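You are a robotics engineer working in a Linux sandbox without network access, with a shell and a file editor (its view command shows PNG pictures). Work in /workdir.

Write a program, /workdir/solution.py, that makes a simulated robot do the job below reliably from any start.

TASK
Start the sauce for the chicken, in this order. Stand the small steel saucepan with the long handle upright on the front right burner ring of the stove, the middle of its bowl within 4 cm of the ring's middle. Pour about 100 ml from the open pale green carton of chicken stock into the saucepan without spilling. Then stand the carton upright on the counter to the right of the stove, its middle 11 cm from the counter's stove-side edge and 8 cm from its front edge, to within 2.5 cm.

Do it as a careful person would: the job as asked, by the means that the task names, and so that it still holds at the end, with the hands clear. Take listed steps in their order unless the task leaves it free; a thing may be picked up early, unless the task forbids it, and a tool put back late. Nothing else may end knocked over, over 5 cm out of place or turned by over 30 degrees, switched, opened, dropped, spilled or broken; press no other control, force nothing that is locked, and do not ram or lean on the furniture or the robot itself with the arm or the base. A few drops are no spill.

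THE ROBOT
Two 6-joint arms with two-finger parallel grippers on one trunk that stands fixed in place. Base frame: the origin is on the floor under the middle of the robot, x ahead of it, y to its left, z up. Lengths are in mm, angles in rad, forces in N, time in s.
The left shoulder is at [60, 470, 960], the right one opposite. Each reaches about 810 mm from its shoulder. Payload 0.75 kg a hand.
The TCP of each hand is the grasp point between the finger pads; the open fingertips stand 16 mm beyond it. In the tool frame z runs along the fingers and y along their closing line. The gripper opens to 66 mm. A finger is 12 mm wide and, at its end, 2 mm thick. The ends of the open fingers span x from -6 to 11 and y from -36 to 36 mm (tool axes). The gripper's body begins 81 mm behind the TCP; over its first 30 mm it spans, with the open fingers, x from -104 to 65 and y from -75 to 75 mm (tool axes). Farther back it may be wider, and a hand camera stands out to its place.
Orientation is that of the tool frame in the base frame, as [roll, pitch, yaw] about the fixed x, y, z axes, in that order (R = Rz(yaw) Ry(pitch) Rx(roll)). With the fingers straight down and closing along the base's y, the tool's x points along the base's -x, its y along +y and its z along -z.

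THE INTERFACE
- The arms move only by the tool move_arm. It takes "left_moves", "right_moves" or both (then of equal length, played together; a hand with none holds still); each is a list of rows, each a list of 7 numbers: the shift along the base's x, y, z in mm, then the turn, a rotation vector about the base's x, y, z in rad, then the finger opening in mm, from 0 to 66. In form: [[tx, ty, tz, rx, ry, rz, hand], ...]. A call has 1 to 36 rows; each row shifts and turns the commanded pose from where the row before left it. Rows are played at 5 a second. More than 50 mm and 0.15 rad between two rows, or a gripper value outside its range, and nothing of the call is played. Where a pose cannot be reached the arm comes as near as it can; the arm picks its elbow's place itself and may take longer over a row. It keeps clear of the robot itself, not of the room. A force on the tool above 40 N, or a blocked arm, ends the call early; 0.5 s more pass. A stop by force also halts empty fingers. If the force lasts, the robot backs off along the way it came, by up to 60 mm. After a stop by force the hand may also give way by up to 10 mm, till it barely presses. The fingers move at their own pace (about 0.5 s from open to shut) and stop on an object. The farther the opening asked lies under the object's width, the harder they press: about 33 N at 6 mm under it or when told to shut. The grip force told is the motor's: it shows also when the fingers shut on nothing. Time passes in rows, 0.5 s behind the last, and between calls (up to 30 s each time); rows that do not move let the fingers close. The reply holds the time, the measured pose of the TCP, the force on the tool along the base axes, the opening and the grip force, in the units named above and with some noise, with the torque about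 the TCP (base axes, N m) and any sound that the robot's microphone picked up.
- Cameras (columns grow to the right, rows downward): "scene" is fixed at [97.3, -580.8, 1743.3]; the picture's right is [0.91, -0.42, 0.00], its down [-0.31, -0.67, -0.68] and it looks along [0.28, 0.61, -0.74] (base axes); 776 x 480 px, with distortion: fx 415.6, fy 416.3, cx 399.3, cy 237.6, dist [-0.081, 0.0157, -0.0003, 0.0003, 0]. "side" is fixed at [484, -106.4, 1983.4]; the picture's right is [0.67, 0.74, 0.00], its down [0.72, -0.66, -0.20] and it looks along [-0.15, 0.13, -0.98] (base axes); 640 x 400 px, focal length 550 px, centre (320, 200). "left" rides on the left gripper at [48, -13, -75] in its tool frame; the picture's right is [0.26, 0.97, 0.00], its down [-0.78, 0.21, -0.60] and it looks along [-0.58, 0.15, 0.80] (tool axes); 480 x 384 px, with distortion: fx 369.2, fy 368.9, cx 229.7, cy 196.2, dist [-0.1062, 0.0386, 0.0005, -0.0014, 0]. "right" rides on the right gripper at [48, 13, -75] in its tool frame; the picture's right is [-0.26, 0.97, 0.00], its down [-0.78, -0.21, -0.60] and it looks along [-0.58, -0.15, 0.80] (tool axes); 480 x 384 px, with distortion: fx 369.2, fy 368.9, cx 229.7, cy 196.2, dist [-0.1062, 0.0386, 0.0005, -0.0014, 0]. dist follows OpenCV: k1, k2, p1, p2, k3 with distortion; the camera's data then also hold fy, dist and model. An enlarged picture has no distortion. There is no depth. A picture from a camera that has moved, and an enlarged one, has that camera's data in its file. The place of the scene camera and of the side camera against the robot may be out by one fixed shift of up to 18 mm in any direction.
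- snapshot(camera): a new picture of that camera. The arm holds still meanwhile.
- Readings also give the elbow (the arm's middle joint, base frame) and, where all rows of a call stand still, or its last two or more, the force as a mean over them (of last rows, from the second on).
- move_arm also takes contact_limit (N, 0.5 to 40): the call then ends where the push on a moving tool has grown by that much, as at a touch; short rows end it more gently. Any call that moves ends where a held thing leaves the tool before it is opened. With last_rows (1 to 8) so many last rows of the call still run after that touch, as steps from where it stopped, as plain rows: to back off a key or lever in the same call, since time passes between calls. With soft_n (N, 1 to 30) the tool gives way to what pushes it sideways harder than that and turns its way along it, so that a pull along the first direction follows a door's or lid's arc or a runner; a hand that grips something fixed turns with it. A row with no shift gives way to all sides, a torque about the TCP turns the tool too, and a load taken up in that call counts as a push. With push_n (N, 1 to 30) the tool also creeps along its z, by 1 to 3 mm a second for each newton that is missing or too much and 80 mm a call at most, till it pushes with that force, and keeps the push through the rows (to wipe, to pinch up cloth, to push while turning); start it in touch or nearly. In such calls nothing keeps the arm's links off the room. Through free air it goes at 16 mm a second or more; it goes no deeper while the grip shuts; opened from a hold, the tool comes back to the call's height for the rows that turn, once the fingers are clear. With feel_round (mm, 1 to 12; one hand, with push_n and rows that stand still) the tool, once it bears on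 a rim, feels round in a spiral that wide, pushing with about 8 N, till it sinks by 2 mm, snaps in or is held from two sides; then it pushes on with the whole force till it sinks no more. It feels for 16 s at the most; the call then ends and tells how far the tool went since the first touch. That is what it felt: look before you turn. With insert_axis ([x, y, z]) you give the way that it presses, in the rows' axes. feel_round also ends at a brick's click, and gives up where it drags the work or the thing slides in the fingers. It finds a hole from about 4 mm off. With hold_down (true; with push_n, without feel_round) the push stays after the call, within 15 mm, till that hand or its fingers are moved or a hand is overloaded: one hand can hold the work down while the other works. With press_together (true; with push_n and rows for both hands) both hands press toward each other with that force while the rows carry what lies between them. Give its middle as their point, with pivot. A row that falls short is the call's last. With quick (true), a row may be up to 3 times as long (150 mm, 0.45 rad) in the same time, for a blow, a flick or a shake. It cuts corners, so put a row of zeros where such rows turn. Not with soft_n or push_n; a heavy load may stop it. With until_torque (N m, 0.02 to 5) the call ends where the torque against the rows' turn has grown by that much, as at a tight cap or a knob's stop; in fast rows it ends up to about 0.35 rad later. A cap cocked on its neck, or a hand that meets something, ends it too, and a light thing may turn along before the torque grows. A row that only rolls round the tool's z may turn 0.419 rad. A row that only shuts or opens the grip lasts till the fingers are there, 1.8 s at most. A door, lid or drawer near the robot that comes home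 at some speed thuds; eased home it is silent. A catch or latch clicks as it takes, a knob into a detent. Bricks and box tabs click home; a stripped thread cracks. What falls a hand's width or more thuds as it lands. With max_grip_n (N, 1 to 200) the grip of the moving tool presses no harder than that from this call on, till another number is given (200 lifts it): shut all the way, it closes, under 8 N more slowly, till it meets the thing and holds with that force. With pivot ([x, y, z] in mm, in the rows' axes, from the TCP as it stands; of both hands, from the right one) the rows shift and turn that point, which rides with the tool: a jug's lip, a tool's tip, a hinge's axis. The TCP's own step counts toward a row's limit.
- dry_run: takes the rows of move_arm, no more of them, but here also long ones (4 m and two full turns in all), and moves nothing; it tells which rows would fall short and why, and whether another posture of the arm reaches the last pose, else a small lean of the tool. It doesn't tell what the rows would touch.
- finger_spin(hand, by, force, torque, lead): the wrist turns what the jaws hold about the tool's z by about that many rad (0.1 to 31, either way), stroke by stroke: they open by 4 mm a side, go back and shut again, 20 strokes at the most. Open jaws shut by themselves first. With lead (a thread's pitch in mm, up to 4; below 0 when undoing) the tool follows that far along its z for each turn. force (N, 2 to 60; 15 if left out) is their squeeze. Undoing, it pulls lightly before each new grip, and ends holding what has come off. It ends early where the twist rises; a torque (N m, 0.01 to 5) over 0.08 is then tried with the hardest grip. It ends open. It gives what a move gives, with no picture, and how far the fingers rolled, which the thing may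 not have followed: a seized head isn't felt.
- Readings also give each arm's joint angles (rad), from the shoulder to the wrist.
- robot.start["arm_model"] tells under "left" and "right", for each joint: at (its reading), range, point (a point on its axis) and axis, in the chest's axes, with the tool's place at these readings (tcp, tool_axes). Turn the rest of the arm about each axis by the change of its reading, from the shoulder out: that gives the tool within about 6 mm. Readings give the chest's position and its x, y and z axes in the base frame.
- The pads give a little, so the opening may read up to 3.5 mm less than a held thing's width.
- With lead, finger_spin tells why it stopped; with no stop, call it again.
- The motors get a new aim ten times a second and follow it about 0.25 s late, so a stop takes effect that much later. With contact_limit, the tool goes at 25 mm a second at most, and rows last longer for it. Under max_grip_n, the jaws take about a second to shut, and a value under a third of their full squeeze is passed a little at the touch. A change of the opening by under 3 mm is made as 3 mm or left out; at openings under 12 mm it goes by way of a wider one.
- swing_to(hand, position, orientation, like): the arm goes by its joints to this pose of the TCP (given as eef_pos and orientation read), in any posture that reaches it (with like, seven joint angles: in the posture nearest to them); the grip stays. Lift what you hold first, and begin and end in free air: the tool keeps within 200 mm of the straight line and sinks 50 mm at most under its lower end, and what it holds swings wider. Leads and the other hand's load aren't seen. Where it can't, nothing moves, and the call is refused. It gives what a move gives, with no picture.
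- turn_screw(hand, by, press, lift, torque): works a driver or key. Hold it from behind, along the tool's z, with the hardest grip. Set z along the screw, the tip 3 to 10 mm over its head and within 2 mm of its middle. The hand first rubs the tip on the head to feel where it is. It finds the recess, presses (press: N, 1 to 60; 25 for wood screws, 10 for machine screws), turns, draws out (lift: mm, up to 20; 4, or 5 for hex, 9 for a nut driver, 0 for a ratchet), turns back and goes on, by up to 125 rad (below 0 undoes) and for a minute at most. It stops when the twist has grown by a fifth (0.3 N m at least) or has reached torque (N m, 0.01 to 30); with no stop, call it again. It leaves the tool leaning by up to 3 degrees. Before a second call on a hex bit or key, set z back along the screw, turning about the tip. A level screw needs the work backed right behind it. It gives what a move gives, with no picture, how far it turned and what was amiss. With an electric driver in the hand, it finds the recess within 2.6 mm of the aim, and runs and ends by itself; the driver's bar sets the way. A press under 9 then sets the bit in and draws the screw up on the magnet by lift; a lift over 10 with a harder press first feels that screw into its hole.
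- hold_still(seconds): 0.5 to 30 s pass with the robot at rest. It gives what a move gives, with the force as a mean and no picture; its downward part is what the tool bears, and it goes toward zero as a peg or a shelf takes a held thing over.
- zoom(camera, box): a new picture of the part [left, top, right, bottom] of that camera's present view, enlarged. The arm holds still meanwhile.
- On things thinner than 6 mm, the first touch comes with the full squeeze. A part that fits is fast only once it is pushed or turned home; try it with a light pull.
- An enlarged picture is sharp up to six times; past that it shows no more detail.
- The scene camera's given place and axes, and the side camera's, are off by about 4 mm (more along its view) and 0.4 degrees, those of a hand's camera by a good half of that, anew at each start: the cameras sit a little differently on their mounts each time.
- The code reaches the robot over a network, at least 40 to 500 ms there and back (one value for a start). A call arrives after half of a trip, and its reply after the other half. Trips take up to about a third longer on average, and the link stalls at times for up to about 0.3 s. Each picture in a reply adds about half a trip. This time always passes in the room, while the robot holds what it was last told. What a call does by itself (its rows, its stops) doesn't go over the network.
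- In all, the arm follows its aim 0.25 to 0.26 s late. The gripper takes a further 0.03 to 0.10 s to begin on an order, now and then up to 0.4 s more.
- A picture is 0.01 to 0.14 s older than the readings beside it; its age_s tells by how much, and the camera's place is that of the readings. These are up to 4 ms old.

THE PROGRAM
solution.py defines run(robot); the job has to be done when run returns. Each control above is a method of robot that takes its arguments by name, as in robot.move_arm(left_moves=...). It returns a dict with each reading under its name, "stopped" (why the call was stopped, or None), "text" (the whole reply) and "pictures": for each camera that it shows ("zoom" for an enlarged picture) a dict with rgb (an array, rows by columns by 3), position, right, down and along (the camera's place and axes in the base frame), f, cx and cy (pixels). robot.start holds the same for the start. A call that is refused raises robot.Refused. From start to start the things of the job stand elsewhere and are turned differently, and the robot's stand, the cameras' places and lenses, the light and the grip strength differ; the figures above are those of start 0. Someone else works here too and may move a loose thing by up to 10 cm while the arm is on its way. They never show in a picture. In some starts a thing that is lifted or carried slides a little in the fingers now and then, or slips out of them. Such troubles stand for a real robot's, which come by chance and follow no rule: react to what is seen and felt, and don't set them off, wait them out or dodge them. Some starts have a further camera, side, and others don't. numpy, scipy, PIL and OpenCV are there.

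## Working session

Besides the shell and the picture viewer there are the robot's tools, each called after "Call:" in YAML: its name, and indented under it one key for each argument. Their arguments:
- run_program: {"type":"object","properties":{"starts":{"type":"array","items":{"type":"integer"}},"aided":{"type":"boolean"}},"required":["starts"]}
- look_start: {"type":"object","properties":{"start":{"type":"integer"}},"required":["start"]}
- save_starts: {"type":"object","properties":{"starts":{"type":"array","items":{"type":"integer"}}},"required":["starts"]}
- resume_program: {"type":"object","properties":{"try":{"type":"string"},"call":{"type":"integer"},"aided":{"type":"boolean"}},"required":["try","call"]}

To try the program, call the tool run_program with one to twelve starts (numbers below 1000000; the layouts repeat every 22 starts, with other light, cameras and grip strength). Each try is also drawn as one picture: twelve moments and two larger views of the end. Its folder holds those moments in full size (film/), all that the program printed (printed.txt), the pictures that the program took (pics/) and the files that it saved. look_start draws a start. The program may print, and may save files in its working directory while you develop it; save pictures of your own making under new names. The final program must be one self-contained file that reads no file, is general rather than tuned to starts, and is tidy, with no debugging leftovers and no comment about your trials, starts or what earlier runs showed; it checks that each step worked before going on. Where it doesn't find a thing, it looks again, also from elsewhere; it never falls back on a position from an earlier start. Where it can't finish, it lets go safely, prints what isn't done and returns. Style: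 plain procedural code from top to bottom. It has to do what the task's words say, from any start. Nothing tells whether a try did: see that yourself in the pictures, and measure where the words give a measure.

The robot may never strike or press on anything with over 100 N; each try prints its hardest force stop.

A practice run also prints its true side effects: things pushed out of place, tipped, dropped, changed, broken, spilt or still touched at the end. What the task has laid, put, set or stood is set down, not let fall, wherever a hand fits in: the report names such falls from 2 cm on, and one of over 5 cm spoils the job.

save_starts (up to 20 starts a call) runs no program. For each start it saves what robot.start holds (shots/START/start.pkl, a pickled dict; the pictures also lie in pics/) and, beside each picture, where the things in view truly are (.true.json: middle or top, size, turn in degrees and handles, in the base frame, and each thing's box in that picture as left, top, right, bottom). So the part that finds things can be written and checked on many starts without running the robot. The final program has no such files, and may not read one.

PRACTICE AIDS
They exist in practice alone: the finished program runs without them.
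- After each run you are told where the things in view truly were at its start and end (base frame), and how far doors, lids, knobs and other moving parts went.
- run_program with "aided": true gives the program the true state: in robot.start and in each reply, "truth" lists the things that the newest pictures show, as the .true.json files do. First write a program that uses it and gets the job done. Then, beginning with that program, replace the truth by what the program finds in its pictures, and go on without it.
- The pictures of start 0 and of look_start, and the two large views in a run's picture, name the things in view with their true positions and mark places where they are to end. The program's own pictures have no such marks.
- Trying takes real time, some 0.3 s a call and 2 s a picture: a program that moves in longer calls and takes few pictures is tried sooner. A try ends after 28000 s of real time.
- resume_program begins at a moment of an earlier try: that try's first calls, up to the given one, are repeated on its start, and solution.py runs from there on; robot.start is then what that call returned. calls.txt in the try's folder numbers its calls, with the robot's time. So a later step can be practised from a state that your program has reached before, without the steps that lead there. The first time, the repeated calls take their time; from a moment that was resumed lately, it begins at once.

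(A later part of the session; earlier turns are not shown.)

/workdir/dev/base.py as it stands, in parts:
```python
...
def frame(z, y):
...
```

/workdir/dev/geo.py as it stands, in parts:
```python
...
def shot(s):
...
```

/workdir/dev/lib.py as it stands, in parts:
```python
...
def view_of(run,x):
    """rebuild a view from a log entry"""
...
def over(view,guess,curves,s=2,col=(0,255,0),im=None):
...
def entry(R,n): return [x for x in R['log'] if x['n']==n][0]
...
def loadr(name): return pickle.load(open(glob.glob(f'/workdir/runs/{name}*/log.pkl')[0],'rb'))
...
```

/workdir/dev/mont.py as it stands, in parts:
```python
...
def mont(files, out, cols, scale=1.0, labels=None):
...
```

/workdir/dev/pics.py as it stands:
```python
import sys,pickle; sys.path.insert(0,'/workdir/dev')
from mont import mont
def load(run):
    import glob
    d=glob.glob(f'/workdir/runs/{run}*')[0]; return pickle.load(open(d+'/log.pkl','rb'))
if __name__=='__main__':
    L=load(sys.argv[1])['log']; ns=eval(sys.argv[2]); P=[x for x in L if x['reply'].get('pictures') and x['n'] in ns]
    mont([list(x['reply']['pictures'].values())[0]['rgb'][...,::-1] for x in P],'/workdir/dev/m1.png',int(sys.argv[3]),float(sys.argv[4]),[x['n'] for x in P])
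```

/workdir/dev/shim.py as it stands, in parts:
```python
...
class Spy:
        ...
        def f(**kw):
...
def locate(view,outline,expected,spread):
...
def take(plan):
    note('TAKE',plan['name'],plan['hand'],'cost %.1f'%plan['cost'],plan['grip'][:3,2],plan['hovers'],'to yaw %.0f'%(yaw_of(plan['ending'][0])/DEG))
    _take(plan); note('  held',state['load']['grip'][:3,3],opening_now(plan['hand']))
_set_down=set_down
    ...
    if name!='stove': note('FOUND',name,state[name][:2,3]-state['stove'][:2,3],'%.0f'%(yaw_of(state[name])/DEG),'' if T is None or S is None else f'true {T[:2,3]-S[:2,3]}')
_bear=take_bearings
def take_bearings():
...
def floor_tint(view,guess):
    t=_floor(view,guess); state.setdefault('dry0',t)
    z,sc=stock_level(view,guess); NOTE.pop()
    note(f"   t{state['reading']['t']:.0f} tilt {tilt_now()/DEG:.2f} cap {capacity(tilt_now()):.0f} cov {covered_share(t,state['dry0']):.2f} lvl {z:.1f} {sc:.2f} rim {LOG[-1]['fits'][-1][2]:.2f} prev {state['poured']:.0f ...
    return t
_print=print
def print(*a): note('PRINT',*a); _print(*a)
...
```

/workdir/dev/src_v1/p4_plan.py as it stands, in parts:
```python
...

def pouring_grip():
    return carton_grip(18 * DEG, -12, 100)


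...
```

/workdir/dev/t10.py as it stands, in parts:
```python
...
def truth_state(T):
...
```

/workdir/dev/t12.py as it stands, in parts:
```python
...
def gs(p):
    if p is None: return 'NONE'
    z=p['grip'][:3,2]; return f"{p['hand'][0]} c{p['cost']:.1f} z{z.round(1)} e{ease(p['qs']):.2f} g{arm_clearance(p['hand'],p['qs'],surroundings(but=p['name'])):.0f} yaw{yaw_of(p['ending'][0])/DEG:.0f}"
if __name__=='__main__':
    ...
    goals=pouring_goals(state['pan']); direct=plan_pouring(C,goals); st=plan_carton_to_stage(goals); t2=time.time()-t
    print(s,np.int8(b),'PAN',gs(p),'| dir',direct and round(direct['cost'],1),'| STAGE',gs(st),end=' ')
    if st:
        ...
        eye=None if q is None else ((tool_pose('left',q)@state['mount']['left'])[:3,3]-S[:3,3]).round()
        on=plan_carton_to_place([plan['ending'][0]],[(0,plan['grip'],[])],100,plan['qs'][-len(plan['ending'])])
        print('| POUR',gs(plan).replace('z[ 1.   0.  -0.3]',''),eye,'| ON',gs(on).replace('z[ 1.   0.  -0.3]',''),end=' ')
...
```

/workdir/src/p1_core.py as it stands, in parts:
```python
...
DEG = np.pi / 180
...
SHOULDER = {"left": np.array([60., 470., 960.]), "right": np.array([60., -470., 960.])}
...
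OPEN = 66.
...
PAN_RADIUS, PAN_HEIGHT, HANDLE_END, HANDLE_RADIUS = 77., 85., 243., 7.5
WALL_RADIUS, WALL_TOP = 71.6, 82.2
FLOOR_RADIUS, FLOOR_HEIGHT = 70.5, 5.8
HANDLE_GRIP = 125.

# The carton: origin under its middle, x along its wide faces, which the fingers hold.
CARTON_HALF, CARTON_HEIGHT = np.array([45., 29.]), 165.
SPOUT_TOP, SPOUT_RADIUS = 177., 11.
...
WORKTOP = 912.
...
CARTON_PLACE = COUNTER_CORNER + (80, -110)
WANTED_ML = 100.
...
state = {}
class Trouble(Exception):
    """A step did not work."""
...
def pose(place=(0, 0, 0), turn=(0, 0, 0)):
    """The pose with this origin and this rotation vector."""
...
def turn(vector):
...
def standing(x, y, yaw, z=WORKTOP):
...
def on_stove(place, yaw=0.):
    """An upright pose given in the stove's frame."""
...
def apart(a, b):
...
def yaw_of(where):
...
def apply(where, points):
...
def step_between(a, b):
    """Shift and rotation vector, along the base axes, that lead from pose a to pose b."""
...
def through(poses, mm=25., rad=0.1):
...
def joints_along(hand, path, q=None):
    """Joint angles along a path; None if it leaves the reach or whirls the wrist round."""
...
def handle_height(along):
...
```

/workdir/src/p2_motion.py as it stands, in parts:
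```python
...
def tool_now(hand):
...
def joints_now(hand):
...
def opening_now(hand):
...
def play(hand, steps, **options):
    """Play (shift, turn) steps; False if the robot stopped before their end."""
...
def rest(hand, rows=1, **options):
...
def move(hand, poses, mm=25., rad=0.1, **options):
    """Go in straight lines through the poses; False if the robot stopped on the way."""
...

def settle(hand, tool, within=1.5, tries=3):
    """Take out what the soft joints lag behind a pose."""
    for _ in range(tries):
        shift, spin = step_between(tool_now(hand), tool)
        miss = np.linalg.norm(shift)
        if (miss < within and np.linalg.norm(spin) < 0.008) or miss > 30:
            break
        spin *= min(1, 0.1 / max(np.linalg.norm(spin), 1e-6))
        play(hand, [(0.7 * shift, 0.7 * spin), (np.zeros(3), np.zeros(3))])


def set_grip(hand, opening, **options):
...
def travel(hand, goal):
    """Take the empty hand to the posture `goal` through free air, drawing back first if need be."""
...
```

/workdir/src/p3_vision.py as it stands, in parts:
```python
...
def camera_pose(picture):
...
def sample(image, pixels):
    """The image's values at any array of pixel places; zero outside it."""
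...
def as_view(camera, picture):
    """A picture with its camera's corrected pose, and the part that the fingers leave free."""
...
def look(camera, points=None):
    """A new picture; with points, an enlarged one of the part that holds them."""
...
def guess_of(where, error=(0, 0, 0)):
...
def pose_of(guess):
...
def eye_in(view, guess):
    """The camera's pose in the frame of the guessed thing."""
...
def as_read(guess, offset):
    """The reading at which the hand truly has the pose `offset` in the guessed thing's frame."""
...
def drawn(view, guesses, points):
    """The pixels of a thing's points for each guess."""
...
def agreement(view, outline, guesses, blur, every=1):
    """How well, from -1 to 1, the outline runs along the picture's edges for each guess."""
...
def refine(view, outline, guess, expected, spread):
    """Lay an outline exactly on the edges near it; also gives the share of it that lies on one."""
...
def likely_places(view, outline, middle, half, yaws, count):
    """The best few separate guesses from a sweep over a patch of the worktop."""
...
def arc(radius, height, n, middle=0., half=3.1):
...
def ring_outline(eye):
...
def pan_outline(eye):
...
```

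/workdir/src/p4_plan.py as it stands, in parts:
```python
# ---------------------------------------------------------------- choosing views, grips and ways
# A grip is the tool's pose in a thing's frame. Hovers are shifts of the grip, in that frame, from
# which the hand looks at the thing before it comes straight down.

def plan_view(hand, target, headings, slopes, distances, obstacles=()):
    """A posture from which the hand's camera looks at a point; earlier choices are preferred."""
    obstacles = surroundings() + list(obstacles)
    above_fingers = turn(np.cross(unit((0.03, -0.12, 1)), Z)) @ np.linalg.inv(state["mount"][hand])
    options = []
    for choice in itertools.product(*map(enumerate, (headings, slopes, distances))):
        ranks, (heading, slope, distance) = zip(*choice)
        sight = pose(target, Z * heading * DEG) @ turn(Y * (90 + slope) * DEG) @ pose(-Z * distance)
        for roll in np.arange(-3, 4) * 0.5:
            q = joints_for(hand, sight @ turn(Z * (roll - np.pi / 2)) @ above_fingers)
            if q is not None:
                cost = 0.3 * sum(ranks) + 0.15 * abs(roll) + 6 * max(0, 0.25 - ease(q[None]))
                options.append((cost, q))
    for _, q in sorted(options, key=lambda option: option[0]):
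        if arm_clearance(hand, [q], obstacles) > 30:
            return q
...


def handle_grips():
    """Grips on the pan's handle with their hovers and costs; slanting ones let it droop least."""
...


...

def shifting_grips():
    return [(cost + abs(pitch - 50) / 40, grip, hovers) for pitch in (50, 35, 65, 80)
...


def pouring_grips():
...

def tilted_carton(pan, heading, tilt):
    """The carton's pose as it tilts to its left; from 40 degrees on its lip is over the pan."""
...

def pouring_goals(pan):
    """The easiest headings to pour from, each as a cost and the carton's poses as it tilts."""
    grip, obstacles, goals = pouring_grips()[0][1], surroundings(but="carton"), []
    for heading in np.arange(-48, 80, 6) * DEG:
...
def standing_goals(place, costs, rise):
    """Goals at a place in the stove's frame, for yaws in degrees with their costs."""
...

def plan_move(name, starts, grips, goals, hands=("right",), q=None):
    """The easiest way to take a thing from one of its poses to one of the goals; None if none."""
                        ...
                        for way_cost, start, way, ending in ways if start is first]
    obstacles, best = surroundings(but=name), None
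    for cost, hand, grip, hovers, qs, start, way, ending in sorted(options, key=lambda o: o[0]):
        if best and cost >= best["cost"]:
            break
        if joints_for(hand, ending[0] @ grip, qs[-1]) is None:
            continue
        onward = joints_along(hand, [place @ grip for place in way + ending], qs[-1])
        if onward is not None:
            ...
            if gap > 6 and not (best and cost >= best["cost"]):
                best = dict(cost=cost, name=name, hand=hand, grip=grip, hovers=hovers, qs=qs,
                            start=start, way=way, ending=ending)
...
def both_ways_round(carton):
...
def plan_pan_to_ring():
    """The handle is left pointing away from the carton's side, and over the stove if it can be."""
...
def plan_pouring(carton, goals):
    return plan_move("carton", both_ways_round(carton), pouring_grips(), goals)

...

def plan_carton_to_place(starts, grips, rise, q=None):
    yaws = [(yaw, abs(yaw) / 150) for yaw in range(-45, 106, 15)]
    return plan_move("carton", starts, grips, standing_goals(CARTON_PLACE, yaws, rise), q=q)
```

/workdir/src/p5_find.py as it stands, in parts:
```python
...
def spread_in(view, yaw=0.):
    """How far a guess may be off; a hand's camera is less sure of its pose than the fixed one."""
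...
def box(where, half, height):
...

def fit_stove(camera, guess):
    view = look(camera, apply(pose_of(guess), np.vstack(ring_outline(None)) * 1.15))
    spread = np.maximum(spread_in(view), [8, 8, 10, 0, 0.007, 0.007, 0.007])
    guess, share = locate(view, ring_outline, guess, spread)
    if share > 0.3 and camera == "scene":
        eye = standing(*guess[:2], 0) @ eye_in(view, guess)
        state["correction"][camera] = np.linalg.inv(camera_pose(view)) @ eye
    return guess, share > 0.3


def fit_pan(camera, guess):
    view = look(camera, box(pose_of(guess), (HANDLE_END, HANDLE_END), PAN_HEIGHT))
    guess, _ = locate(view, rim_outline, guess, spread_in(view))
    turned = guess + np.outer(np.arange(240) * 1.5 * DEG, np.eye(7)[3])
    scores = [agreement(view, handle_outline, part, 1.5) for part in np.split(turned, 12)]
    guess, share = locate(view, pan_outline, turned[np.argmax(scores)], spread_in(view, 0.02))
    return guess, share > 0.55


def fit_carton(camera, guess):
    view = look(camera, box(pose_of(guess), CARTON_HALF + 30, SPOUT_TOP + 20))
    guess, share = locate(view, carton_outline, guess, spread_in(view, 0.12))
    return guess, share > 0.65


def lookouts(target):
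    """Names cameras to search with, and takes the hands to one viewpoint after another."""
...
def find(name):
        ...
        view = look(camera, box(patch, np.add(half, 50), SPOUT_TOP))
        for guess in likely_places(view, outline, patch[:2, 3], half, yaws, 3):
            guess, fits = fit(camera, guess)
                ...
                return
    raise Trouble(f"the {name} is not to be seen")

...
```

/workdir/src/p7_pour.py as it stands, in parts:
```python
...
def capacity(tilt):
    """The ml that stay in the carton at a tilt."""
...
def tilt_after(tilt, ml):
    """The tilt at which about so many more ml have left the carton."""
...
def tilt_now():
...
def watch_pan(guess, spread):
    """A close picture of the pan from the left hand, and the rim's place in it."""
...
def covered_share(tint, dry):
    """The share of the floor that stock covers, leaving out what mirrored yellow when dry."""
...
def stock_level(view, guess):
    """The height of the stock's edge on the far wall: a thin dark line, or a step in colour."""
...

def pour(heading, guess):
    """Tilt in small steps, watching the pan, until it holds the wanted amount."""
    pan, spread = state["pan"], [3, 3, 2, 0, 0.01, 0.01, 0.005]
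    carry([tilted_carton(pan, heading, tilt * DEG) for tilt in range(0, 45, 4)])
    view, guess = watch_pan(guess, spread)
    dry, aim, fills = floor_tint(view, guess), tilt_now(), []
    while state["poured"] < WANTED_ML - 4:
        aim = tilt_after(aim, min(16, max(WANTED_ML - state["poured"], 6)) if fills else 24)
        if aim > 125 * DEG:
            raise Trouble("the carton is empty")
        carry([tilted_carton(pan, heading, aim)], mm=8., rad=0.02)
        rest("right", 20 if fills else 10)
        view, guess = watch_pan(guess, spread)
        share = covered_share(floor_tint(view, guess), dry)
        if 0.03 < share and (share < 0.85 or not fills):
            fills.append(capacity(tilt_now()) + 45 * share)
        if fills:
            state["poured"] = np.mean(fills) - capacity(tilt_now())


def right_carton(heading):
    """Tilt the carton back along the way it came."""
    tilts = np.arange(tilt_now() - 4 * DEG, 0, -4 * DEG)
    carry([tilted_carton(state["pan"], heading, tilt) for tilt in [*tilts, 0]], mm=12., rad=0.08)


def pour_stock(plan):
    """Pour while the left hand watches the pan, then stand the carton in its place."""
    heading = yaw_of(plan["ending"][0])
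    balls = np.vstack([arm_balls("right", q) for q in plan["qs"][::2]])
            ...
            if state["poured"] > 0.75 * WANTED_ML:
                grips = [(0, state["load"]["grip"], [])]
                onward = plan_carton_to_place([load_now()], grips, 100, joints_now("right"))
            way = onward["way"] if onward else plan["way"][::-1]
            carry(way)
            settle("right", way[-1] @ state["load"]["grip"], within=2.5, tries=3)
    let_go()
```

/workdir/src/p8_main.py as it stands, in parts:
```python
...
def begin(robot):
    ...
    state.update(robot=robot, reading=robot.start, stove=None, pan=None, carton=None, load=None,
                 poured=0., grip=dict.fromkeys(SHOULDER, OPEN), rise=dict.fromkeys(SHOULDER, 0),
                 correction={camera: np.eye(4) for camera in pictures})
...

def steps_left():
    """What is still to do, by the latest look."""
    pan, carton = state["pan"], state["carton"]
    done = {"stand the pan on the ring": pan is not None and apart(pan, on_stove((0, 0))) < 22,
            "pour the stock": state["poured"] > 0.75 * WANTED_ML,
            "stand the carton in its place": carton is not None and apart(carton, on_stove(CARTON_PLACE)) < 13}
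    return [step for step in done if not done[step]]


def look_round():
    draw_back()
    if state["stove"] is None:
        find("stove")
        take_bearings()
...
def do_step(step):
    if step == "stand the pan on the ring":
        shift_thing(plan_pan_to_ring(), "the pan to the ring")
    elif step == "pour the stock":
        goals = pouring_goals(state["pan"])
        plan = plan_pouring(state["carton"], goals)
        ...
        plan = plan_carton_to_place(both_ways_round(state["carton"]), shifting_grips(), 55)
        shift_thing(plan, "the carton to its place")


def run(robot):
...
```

View /workdir/dev/m1.png

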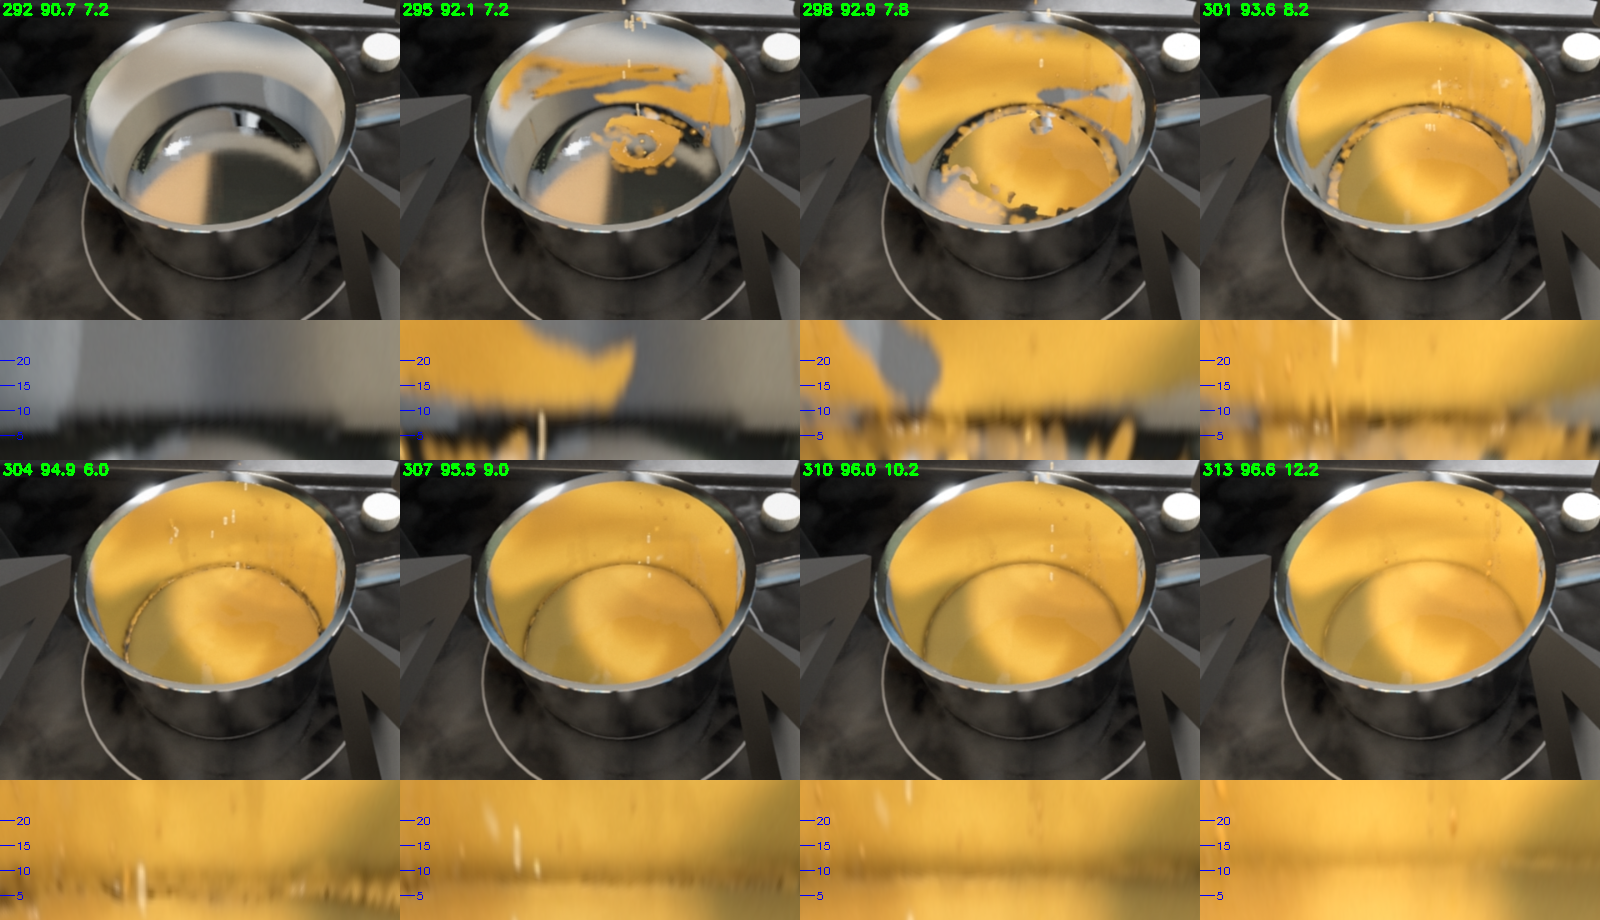

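```bash
cd /workdir; python3 - <<'E'
s=open('src/p4_plan.py').read()
def rep(s,a,b,new):
    i=s.index(a); j=s.index(b,i); return s[:i]+new+s[j:]
s=rep(s,"# A grip is the tool's","def plan_view",'''# An approach is a list of tool poses in a thing's frame. From the first two the hand looks at the
# thing, then it comes straight down; the last is the grip.

''')
s=rep(s,"def handle_grips","def tilted_carton",'''def handle_approaches():
    """Approaches to the pan's handle with their costs; a slanting grip lets the pan droop least."""
    approaches = []
    for pitch, roll, flip in itertools.product((45, 55, 30, 15, 0, -15, -30, -45),
                                               (0, -15, 15, -30, 30), (0, 180)):
        if flip or pitch >= 30:
            grip = (pose((HANDLE_GRIP, 0, handle_height(HANDLE_GRIP)), X * roll * DEG)
                    @ turn(Y * (180 + pitch) * DEG) @ turn(Z * flip * DEG))
            cost = abs(abs(pitch) - 43) / 50 + abs(roll) / 40
            approaches.append((cost, [pose(Z * z) @ grip for z in (100, 55, 0)]))
    return approaches


def carton_approaches():
    """Approaches to the top of the carton's wide faces, with their costs."""
    approaches = []
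    for pitch, (cost, back, side) in itertools.product((50, 65, 80), (
            (0, -50, 25), (0, -50, -25), (0.3, -20, 25), (0.3, -20, -25), (0.6, 10, 0))):
        grip = pose((10, 0, 137), Y * (90 + pitch) * DEG)
        shifts = (back, side, 80), (-4, 0, 55), (0, 0, 0)
        approaches.append((cost + (pitch - 50) / 40, [pose(shift) @ grip for shift in shifts]))
    return approaches


def pouring_grip():
    return pose((-12, 0, 100), Y * 108 * DEG)


''')
s=s.replace("pouring_grips()[0][1]","pouring_grip()")
s=s.replace("def plan_move(name, starts, grips, goals,","def plan_move(name, starts, approaches, goals,")
s=rep(s,"    options = []\n    for hand, first,","    obstacles, best =",'''    options = []
    for hand, first, (cost, approach) in itertools.product(hands, starts, approaches):
        qs = joints_along(hand, through([first @ p for p in approach[:1] + approach], 40, 0.2), q)
        if qs is not None:
            options += [(cost + way_cost, hand, approach, qs, start, way, ending)
                        for way_cost, start, way, ending in ways if start is first]
''')
s=s.replace("for cost, hand, grip, hovers, qs, start, way, ending in sorted","for cost, hand, approach, qs, start, way, ending in sorted")
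s=s.replace("ending[0] @ grip, qs[-1])","ending[0] @ approach[-1], qs[-1])").replace("[place @ grip for place in way + ending]","[place @ approach[-1] for place in way + ending]")
s=s.replace("hand=hand, grip=grip, hovers=hovers, qs=qs,","hand=hand, approach=approach, qs=qs,")
s=s.replace("handle_grips()","handle_approaches()").replace("shifting_grips()","carton_approaches()")
s=s.replace('''    return plan_move("carton", both_ways_round(carton), pouring_grips(), goals)''','''    approaches = [(cost, poses + [pouring_grip()]) for cost, poses in carton_approaches()]
    return plan_move("carton", both_ways_round(carton), approaches, goals)''')
s=s.replace("def plan_carton_to_place(starts, grips, rise, q=None):","def plan_carton_to_place(starts, approaches, rise, q=None):").replace('starts, grips, standing_goals(CARTON_PLACE','starts, approaches, standing_goals(CARTON_PLACE')
open('src/p4_plan.py','w').write(s)

s=open('src/p5_find.py').read()
s=rep(s,"def fit_stove","def lookouts",'''def fit_stove(camera, guess):
    """Each fit takes a close picture; it gives the guess and a mark, at least 1 if it is good."""
    view = look(camera, apply(pose_of(guess), np.vstack(ring_outline(None)) * 1.15))
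    spread = np.maximum(spread_in(view), [8, 8, 10, 0, 0.007, 0.007, 0.007])
    guess, share = locate(view, ring_outline, guess, spread)
    return view, guess, share / 0.3


def fit_pan(camera, guess):
    view = look(camera, box(pose_of(guess), (HANDLE_END, HANDLE_END), PAN_HEIGHT))
    guess, _ = locate(view, rim_outline, guess, spread_in(view))
    turned = guess + np.outer(np.arange(240) * 1.5 * DEG, np.eye(7)[3])
    scores = [agreement(view, handle_outline, part, 1.5) for part in np.split(turned, 12)]
    guess, share = locate(view, pan_outline, turned[np.argmax(scores)], spread_in(view, 0.02))
    _, handle = refine(view, handle_outline, guess, guess, np.array([1, 1, 1, 0.005] + [1e-5] * 3))
    return view, guess, min(share, handle) / 0.52


def fit_carton(camera, guess):
    view = look(camera, box(pose_of(guess), CARTON_HALF + 30, SPOUT_TOP + 20))
    guess, share = locate(view, carton_outline, guess, spread_in(view, 0.12))
    return view, guess, share / 0.6


''')
s=rep(s,"        for guess in likely_places","    raise Trouble(f\"the {name} is not to be",'''        fits = []
        for guess in likely_places(view, outline, patch[:2, 3], half, yaws, 4):
            fits.append(fit(camera, guess))
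            if fits[-1][2] > 1.35:
                break
        view, guess, mark = max(fits, key=lambda found: found[2])
        if mark >= 1:
            state[name] = standing(*guess[:2], guess[3])
            if name == "stove" and camera == "scene":
                eye = state[name] @ eye_in(view, guess)
                state["correction"][camera] = np.linalg.inv(camera_pose(view)) @ eye
            return
''')
open('src/p5_find.py','w').write(s)
E
cat > src/p6_handle.py <<'E'
# ---------------------------------------------------------------- taking and setting down

def line_up(plan):
    """Bring the hand over the thing by its own camera; gives the thing's place as the arm has it."""
    name, hand, approach = plan["name"], plan["hand"], plan["approach"]
    outline, within = (pan_outline, 4.) if name == "pan" else (carton_outline, 1.5)
    guess, spread = guess_of(plan["start"]), np.array([10, 10, 7, 0.05, 0.04, 0.04, 0.02])
    for k, hover in enumerate(approach[:1] + approach[1:2] * 4):
        move(hand, [as_read(guess, hover)])
        settle(hand, as_read(guess, hover))
        guess, share = locate(look(hand), outline, guess, spread)
        if share < 0.55 or apart(pose_of(guess), plan["start"]) > 30:
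            raise Trouble(f"the {name} is not where it was")
        spread = np.array([5, 5, 4, 0.02, 0.015, 0.015, 0.01])
        miss, spin = step_between(tool_now(hand), as_read(guess, hover))
        if k and abs(miss @ pose_of(guess)[:3, 1]) < within and abs(spin[2]) < within / 60:
            break
    return guess


def take(plan):
    """Grip the thing, and note how it sits in the hand and how far the arm's reading is off."""
    name, hand, approach = plan["name"], plan["hand"], plan["approach"]
    least, most = (6, 20) if name == "pan" else (50, 62)
    travel(hand, plan["qs"][0])
    guess = line_up(plan)
    state["rise"][hand] = approach[1][2, 3] - approach[-1][2, 3]
    for offset in approach[2:]:
        tool = as_read(guess, offset)
        arrived = follow(hand, [tool], 7., 0.05)
        settle(hand, tool, within=3., tries=2)
        if not arrived or np.linalg.norm(step_between(tool_now(hand), tool)[0]) > 9:
            raise Trouble(f"the fingers did not come down beside the {name}")
    if not least < set_grip(hand, 0) < most:
        raise Trouble(f"the fingers did not close on the {name}")
    bias = np.clip(guess[:2] - plan["start"][:2, 3], -16, 16)
    state["load"] = dict(name=name, hand=hand, least=least, bias=pose((*bias, 0)),
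                         grip=np.linalg.inv(standing(*guess[:2], guess[3])) @ tool_now(hand))


def load_now():
    load = state["load"]
    return np.linalg.inv(load["bias"]) @ tool_now(load["hand"]) @ np.linalg.inv(load["grip"])


def holding():
    return state["load"] is not None and opening_now(state["load"]["hand"]) > state["load"]["least"]


def carry(places, mm=10., rad=0.06, exactly=False):
    """Take the held thing through poses."""
    load = state["load"]
    tools = [load["bias"] @ place @ load["grip"] for place in places]
    arrived = follow(load["hand"], tools, mm, rad, holding)
    if not holding():
        raise Trouble(f"the {load['name']} slipped out of the fingers")
    if not arrived:
        raise Trouble(f"the {load['name']} met something on its way")
    if exactly:
        settle(load["hand"], tools[-1], within=2.5)


def set_down():
    """Lower the held thing until the hand sinks no more, then ease the pressure."""
    hand, step = state["load"]["hand"], 4
    heights = [load_now()[2, 3] - WORKTOP]
    while len(heights) < 60 and holding() and play(hand, [(-step * Z, np.zeros(3))]):
        heights.append(load_now()[2, 3] - WORKTOP)
        patience = 3 if heights[-1] < 5 else 7
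        if len(heights) > patience and heights[-1 - patience] - heights[-1] < 4:
            break
    lag = step * (len(heights) - 1) - (heights[0] - heights[-1])
    if lag > 14:
        move(hand, [pose(Z * (lag - 12)) @ tool_now(hand)], mm=8)
    state[state["load"]["name"]] = standing(*load_now()[:2, 3], yaw_of(load_now()))


def let_go():
    """Set down whatever is held, open the hands and lift them clear."""
    if holding():
        set_down()
    state["load"] = None
    for hand in SHOULDER:
        before, rise = tool_now(hand), state["rise"][hand]
        if state["grip"][hand] < OPEN:
            set_grip(hand, OPEN)
        if rise:
            follow(hand, [pose(Z * (rise + 8)) @ before], 10., 0.06)
        state["rise"][hand] = 0


def shift_thing(plan, what):
    if plan is None:
        raise Trouble(f"there is no way to take {what}")
    take(plan)
    carry(plan["way"], exactly=True)
    let_go()


E
python3 - <<'E'
def rep(s,a,b,new):
    i=s.index(a); j=s.index(b,i); return s[:i]+new+s[j:]
s=open('/workdir/src/p2_motion.py').read()
s=s.replace('''def settle(hand''','''def follow(hand, poses, mm, rad, going_well=lambda: True):
    """Like move, but in short calls, each of which makes up for the lag of the one before."""
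    path = through([tool_now(hand)] + list(poses), mm, rad)
    for first in range(0, len(path), 4):
        if not (move(hand, path[first:first + 4], 1.5 * mm, 1.5 * rad) and going_well()):
            return False
    return True


def settle(hand''')
open('/workdir/src/p2_motion.py','w').write(s)
s=open('/workdir/src/p7_pour.py').read()
s=rep(s,"def pour(heading","def right_carton",'''def pour(heading, guess):
    """Tilt in small steps until the wanted amount has left the carton.

    The first stock on the pan's floor tells how full the carton is, and from then on its tilt
    tells what is left in it.
    """
    pan, spread = state["pan"], [3, 3, 2, 0, 0.01, 0.01, 0.005]
    carry([tilted_carton(pan, heading, tilt * DEG) for tilt in range(0, 45, 4)])
    view, guess = watch_pan(guess, spread)
    dry, aim, fills = floor_tint(view, guess), tilt_now(), []
    while state["poured"] < WANTED_ML - 4:
        aim = tilt_after(aim, min(15, max(WANTED_ML - state["poured"], 6)) if fills else 22)
        if aim > 125 * DEG:
            raise Trouble("the carton is empty")
        carry([tilted_carton(pan, heading, aim)], mm=8., rad=0.02)
        for rows in (20,) if fills else (10, 8):
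            rest("right", rows)
            view, guess = watch_pan(guess, spread)
            share = covered_share(floor_tint(view, guess), dry)
            if share < 0.02:
                break
        if share >= 0.02 and (share < 0.5 or state["poured"] < 0.5 * FILM_ML):
            fills.append(capacity(tilt_now()) + FILM_ML * share)
        if fills:
            state["poured"] = max(state["poured"] * (share > 0.5), np.mean(fills[-2:]) - capacity(tilt_now()))


''')
s=s.replace('''                grips = [(0, state["load"]["grip"], [])]
                onward = plan_carton_to_place([load_now()], grips, 100, joints_now("right"))
            way = onward["way"] if onward else plan["way"][::-1]
            carry(way)
            settle("right", way[-1] @ state["load"]["grip"], within=2.5, tries=3)''','''                onward = plan_carton_to_place([load_now()], [(0, [state["load"]["grip"]])], 100,
                                              joints_now("right"))
            carry(onward["way"] if onward else plan["way"][::-1], exactly=True)''')
open('/workdir/src/p7_pour.py','w').write(s)
s=open('/workdir/src/p1_core.py').read()
s=s.replace("FLOOR_RADIUS, FLOOR_HEIGHT = 70.5, 5.8\n","FLOOR_RADIUS, FLOOR_HEIGHT = 70.5, 5.8\nFILM_ML = 42.       # so much stock just covers the floor\n")
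open('/workdir/src/p1_core.py','w').write(s)
s=open('/workdir/src/p8_main.py').read()
s=s.replace("shifting_grips()","carton_approaches()")
s=rep(s,"def steps_left","def look_round",'''def steps_left():
    """What is still to do, by the latest look. A second go at a step is judged less strictly."""
    def placed(name, place, strict, lenient):
        within = lenient if state["moves"][name] > 1 or (name == "pan" and state["poured"]) else strict
        return state[name] is not None and apart(state[name], on_stove(place)) < within

    done = {"stand the pan on the ring": placed("pan", (0, 0), 23, 31),
            "pour the stock": state["poured"] > 0.75 * WANTED_ML,
            "stand the carton in its place": placed("carton", CARTON_PLACE, 13, 18)}
    return [step for step in done if not done[step]]


''')
s=s.replace('''poured=0., grip''','''poured=0., moves=dict(pan=0, carton=0), grip''')
s=s.replace('''        shift_thing(plan_pan_to_ring(), "the pan to the ring")
''','''        shift_thing(plan_pan_to_ring(), "the pan to the ring")
        state["moves"]["pan"] += 1
''').replace('''            pour_stock(plan)
''','''            pour_stock(plan)
            state["moves"]["carton"] = 1
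''').replace('''        shift_thing(plan, "the carton to its place")
''','''        shift_thing(plan, "the carton to its place")
        state["moves"]["carton"] += 1
''')
open('/workdir/src/p8_main.py','w').write(s)
s=open('/workdir/dev/shim.py').read()
s=s.replace("plan['grip'][:3,2],plan['hovers'],","plan['approach'][-1][:3,2],plan['approach'][0][:3,3],plan['approach'][0][:3,2],")
s=s.replace("opening_now(plan['hand']))","opening_now(plan['hand']),'bias',state['load']['bias'][:2,3])")
s=s.replace("_bear=take_bearings",'''def marked(f):
    def g(camera,guess):
        r=f(camera,guess); NOTE[-1]+=f' mark {r[2]:.2f}'
        if len(NOTE)>1 and 'fit_pan' in NOTE[-2] and ' rim ' in NOTE[-2]: NOTE.pop(-2)
        return r
    return g
fit_pan,fit_carton,fit_stove=map(marked,(fit_pan,fit_carton,fit_stove))
_bear=take_bearings''')
s=s.replace("    z,sc=stock_level(view,guess); NOTE.pop()\n","    z,sc=stock_level(view,guess); NOTE.pop()\n    if NOTE[-1].count(' cov 0.00') and NOTE[-2].count(' cov 0.00'): NOTE.pop()\n")
open('/workdir/dev/shim.py','w').write(s)
s=open('/workdir/dev/t12.py').read()
s=s.replace("p['grip'][:3,2]","p['approach'][0][:3,2]").replace("[(0,plan['grip'],[])]","[(0,plan['approach'][-1:])]").replace(",eye,",",").replace("np.int8(b),","")
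open('/workdir/dev/t12.py','w').write(s)
E
cat > /tmp/a.py <<'E'
exec(open('/workdir/dev/lib.py').read())
for name in ('011_start1','011_start3'):
    R=loadr(name)
    for x in R['log']:
        if x.get('fits') and x['fits'][-1][0]=='pan' and x['kw']['camera']=='scene':
            v=view_of(R,x); o,g,sh,e=x['fits'][-1]
            print(x['n'],round(sh,2),round(refine(v,handle_outline,g,g,np.array([1,1,1,.005]+[1e-5]*3))[1],2),end=' | ')
    print()
E
export OMP_NUM_THREADS=1; python3 /tmp/a.py; (for s in 0 1 3 8; do python3 dev/t12.py $s $((s+1)); done) > /tmp/o1 2>&1 & (for s in 10 13 15 17; do python3 dev/t12.py $s $((s+1)); done) > /tmp/o2 2>&1; wait; cat /tmp/o1 /tmp/o2
```

```text
17 0.62 0.42 | 69 0.72 0.55 | 112 0.64 0.51 | 153 0.66 0.56 | 168 0.66 0.56 | 188 0.65 0.55 | 351 0.79 0.51 | 
16 0.82 0.84 | 34 0.85 0.89 | 53 0.81 0.84 | 72 0.82 0.84 | 91 0.83 0.86 | 133 0.45 0.44 | 134 0.84 0.79 | 170 0.57 0.46 | 174 0.57 0.48 | 178 0.6 0.51 | 
0 PAN l c1.5 z[ 0.5  0.2 -0.8] e0.30 g55 yaw-170 | dir None | STAGE r c4.4 z[ 0.4  0.  -0.9] e0.49 g17 yaw15 | POUR r c2.1 z[ 0.6  0.  -0.8] e0.35 g21 yaw6 | ON r c0.9  e0.71 g38 yaw0 0 14 17
1 PAN r c1.9 z[-0.8  0.3 -0.5] e0.24 g47 yaw-170 | dir None | STAGE r c4.8 z[ 0.6  0.  -0.8] e0.28 g10 yaw0 | POUR r c2.1 z[ 0.6  0.  -0.8] e0.51 g21 yaw6 | ON r c0.9  e0.51 g38 yaw0 0 10 13
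3 PAN l c0.1 z[-0.7  0.  -0.7] e0.61 g66 yaw110 | dir 3.9 | STAGE r c3.6 z[ 0.2  0.  -1. ] e0.41 g36 yaw-15 | POUR r c1.8 z[ 0.6  0.  -0.8] e0.50 g22 yaw-18 | ON r c0.8  e0.57 g38 yaw-15 0 23 29
8 PAN l c0.1 z[-0.7  0.  -0.7] e0.53 g66 yaw110 | dir None | STAGE r c8.3 z[ 0.6  0.  -0.8] e0.09 g10 yaw0 | POUR r c4.3 z[ 0.6  0.  -0.8] e0.25 g16 yaw36 | ON r c2.3  e0.25 g16 yaw0 0 7 9
10 PAN r c0.5 z[-0.7  0.  -0.7] e0.44 g63 yaw130 | dir 1.9 | STAGE r c3.7 z[ 0.6  0.  -0.8] e0.45 g52 yaw30 | POUR r c2.9 z[ 0.6  0.  -0.8] e0.15 g22 yaw-30 | ON r c1.1  e0.22 g38 yaw0 0 21 23
13 PAN r c2.2 z[-0.8  0.3 -0.5] e0.20 g47 yaw-170 | dir None | STAGE r c3.9 z[ 0.2  0.  -1. ] e0.29 g36 yaw-15 | POUR r c2.1 z[ 0.6  0.  -0.8] e0.58 g21 yaw6 | ON r c0.9  e0.45 g38 yaw0 0 9 11
15 PAN l c0.5 z[-0.7 -0.2 -0.7] e0.40 g57 yaw110 | dir 3.5 | STAGE r c3.6 z[ 0.2  0.  -1. ] e0.31 g36 yaw-15 | POUR r c1.8 z[ 0.6  0.  -0.8] e0.61 g22 yaw-12 | ON r c0.8  e0.51 g38 yaw-15 0 18 23
17 PAN l c0.1 z[-0.7  0.  -0.7] e0.62 g66 yaw110 | dir None | STAGE r c4.1 z[ 0.4  0.  -0.9] e0.27 g17 yaw0 | POUR r c1.8 z[ 0.6  0.  -0.8] e0.37 g22 yaw0 | ON r c0.9  e0.72 g38 yaw0 0 12 16
```

```bash
cd /workdir; cat > /tmp/a.py <<'E'
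exec(open('/workdir/dev/lib.py').read())
ims=[]
for name,ns in (('011_start1',[17,69,153]),('011_start3',[134,170])):
    R=loadr(name)
    for n in ns:
        x=entry(R,n); v=view_of(R,x); o,g,sh,e=x['fits'][-1]; C=pan_outline(eye_in(v,g)[:3,3])
        px=drawn(v,g,np.vstack(C))[0]; c=(px.min(0)+px.max(0))/2; h=(px.max(0)-px.min(0)).max()/2+12
        im=over(v,g,[k[::4] for k in C],s=3); M=np.array([[1,0,-(c[0]-h)*3],[0,1,-(c[1]-h)*3]])
        ims.append(cv2.resize(cv2.warpAffine(im,M,(int(6*h),int(6*h))),(560,560),interpolation=cv2.INTER_AREA)); print(n,v['rgb'].shape,round(v['f']),round(2*h))
mont(ims,'dev/m1.png',3,1)
E
python3 /tmp/a.py
```

```text
17 (481, 776, 3) 930 222
69 (481, 776, 3) 829 240
153 (481, 776, 3) 830 233
134 (481, 776, 3) 870 244
170 (481, 776, 3) 1213 386
```

View /workdir/dev/m1.png

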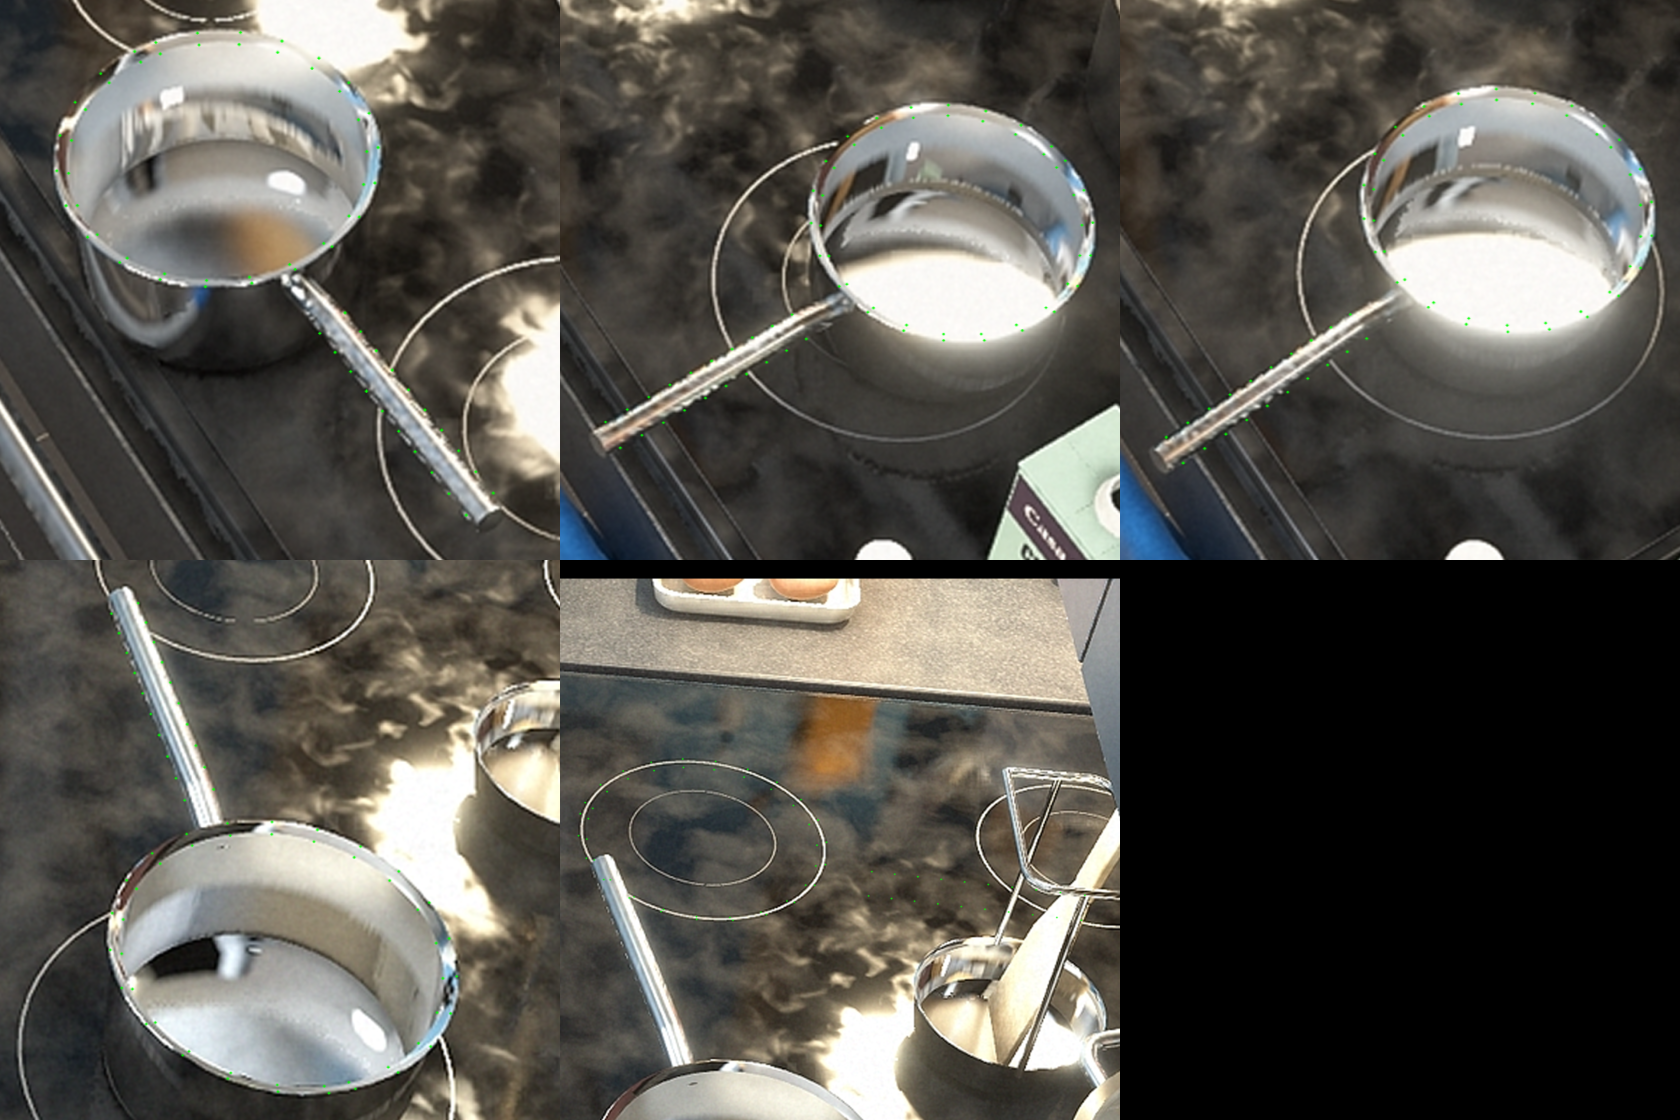

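```bash
cd /workdir; python3 - <<'E'
s=open('src/p5_find.py').read()
s=s.replace('''    _, handle = refine(view, handle_outline, guess, guess, np.array([1, 1, 1, 0.005] + [1e-5] * 3))
    return view, guess, min(share, handle) / 0.52
''','''    return view, guess, min(share / 0.5, brighter_inside(view, guess) / 0.55)
''')
s=s.replace('''def fit_stove''','''def brighter_inside(view, guess):
    """The share of the rim inside which the picture is clearly brighter, as bare steel is."""
    pixels = [drawn(view, guess, arc(radius, PAN_HEIGHT, 60))[0] for radius in (62, 88)]
    inside, outside = (sample(view["image"], p).mean(-1) for p in pixels)
    seen = sample(view["free"], np.array(pixels)).min(0) > 0.99
    return (inside > 1.25 * outside + 8)[seen].sum() / max(seen.sum(), 20)


def fit_stove''')
open('src/p5_find.py','w').write(s)
E
cat > dev/t14.py <<'E'
exec(open('/workdir/dev/t10.py').read().split("if __name__")[0])
for s in range(int(sys.argv[1]),int(sys.argv[2])):
    d,T=shot(s)
    class R: start=d
    begin(R); S,P,C=truth_state(T); v=as_view('scene',d['pictures']['scene'])
    g,sh=locate(v,ring_outline,guess_of(S),[12,12,10,0,.007,.007,.007]); state['correction']['scene']=np.linalg.inv(camera_pose(v))@S@eye_in(v,g); v=as_view('scene',d['pictures']['scene'])
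    look=lambda *a: v
    o=[]
    for g in likely_places(v,rim_outline,S[:2,3]+(0,160),(200,360),[0],4):
        _,g,m=fit_pan('scene',g); o.append(f"{'T' if apart(pose_of(g),P)<20 else 'f'}{brighter_inside(v,g):.2f}/{m:.2f}")
    print(s,*o,end=' | ')
E
cat > /tmp/a.py <<'E'
exec(open('/workdir/dev/lib.py').read())
for name in ('011_start1','011_start3'):
    R=loadr(name)
    for x in R['log']:
        if x.get('fits') and x['fits'][-1][0]=='pan':
            v=view_of(R,x); o,g,sh,e=x['fits'][-1]
            print(x['n'],round(brighter_inside(v,g),2),end=' | ')
    print()
E
export OMP_NUM_THREADS=1; python3 /tmp/a.py; python3 dev/t14.py 0 20 > /tmp/o1 2>&1 & python3 dev/t14.py 20 40 > /tmp/o2 2>&1; wait; cat /tmp/o1 /tmp/o2
```

```text
17 0.78 | 26 0.09 | 31 0.32 | 69 0.95 | 81 0.62 | 86 0.6 | 112 0.97 | 153 0.97 | 168 0.97 | 188 0.97 | 351 0.97 | 
16 0.98 | 25 0.75 | 28 0.7 | 34 0.97 | 42 0.75 | 47 0.7 | 53 0.98 | 62 0.79 | 66 0.7 | 72 0.98 | 81 0.75 | 85 0.75 | 91 0.97 | 100 0.79 | 105 0.65 | 133 0.07 | 134 0.82 | 170 0.1 | 174 0.08 | 178 0.1 | 
0 T0.97/1.20 T0.97/1.18 f0.13/0.24 f0.58/0.84 | 1 T0.80/1.16 f0.37/0.67 f0.32/0.58 f0.08/0.15 | 2 T0.95/1.52 f0.18/0.33 f0.13/0.24 f0.08/0.15 | 3 T1.00/1.58 f0.08/0.15 f0.07/0.12 f0.07/0.12 | 4 T0.87/1.49 f0.47/0.85 f0.18/0.33 f0.43/0.79 | 5 T1.00/1.54 f0.05/0.09 f0.07/0.12 f0.05/0.09 | 6 T0.93/1.41 f0.20/0.36 T0.93/1.41 f0.05/0.09 | 7 T0.77/1.39 f0.03/0.06 f0.38/0.70 f0.07/0.12 | 8 T0.87/1.53 f0.05/0.09 T0.87/1.46 f0.07/0.12 | 9 T0.94/1.34 T0.92/1.34 f0.55/0.83 T0.94/1.31 | 10 T0.95/1.39 T0.95/1.40 f0.08/0.15 T0.95/1.38 | 11 T0.95/1.26 f0.32/0.58 f0.15/0.27 T0.95/1.26 | 12 T0.73/1.33 f0.48/0.88 f0.50/0.91 f0.53/0.97 | 13 T0.98/1.52 f0.47/0.85 f0.05/0.09 T0.98/1.56 | 14 T0.98/1.45 f0.23/0.42 T0.98/1.42 f0.25/0.45 | 15 T0.93/1.31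 f0.10/0.18 f0.00/0.00 T0.92/1.27 | 16 T0.90/1.12 f0.02/0.03 f0.45/0.63 f0.13/0.24 | 17 T0.98/1.45 f0.03/0.06 T0.98/1.45 f0.12/0.21 | 18 T0.78/1.42 f0.17/0.30 f0.08/0.15 f0.18/0.33 | 19 T0.98/1.53 T0.98/1.57 f0.22/0.39 f0.17/0.30 | 20 T0.80/1.45 f0.40/0.74 f0.52/0.75 T0.80/1.45 | 21 T0.83/1.49 f0.41/0.74 f0.65/0.86 T0.85/1.47 | 22 T0.92/1.20 T0.93/1.31 T0.88/1.15 T0.93/1.28 | 23 T0.87/1.22 f0.02/0.03 f0.10/0.18 f0.47/0.85 | 24 T1.00/1.60 f0.08/0.15 f0.05/0.09 f0.00/0.00 | 25 T0.93/1.33 f0.12/0.21 f0.54/0.99 T0.93/1.37 | 26 T0.93/1.47 f0.22/0.39 T0.90/1.35 T0.93/1.45 | 27 T0.97/1.37 f0.13/0.24 T0.97/1.40 T0.95/1.34 | 28 T0.85/1.28 f0.80/0.84 f0.20/0.36 f0.22/0.39 | 29 T0.85/1.42 T0.83/1.43 T0.87/1.40 f0.37/0.67 | 30 T0.97/1.45 f0.55/0.92 f0.35/0.64 f0.28/0.52 | 31 T0.97/1.42 T0.98/1.36 T0.97/1.48 f0.18/0.33 | 32 T0.82/1.35 T0.82/1.34 f0.07/0.12 f0.12/0.21 | 33 T0.93/1.52 f0.23/0.42 f0.23/0.42 f0.18/0.33 | 34 T0.90/1.27 T0.90/1.28 f0.17/0.30 f0.28/0.52 | 35 T0.82/1.18 f0.23/0.42 f0.38/0.70 f0.30/0.55 | 36 T0.75/0.99 f0.33/0.61 T0.77/1.02 f0.27/0.48 | 37 T0.87/1.55 f0.08/0.15 f0.02/0.03 f0.22/0.39 | 38 T0.77/1.29 f0.18/0.33 T0.77/1.31 T0.77/1.29 | 39 T0.82/1.48 T0.80/1.45 f0.20/0.36 T0.80/1.45 | 
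```

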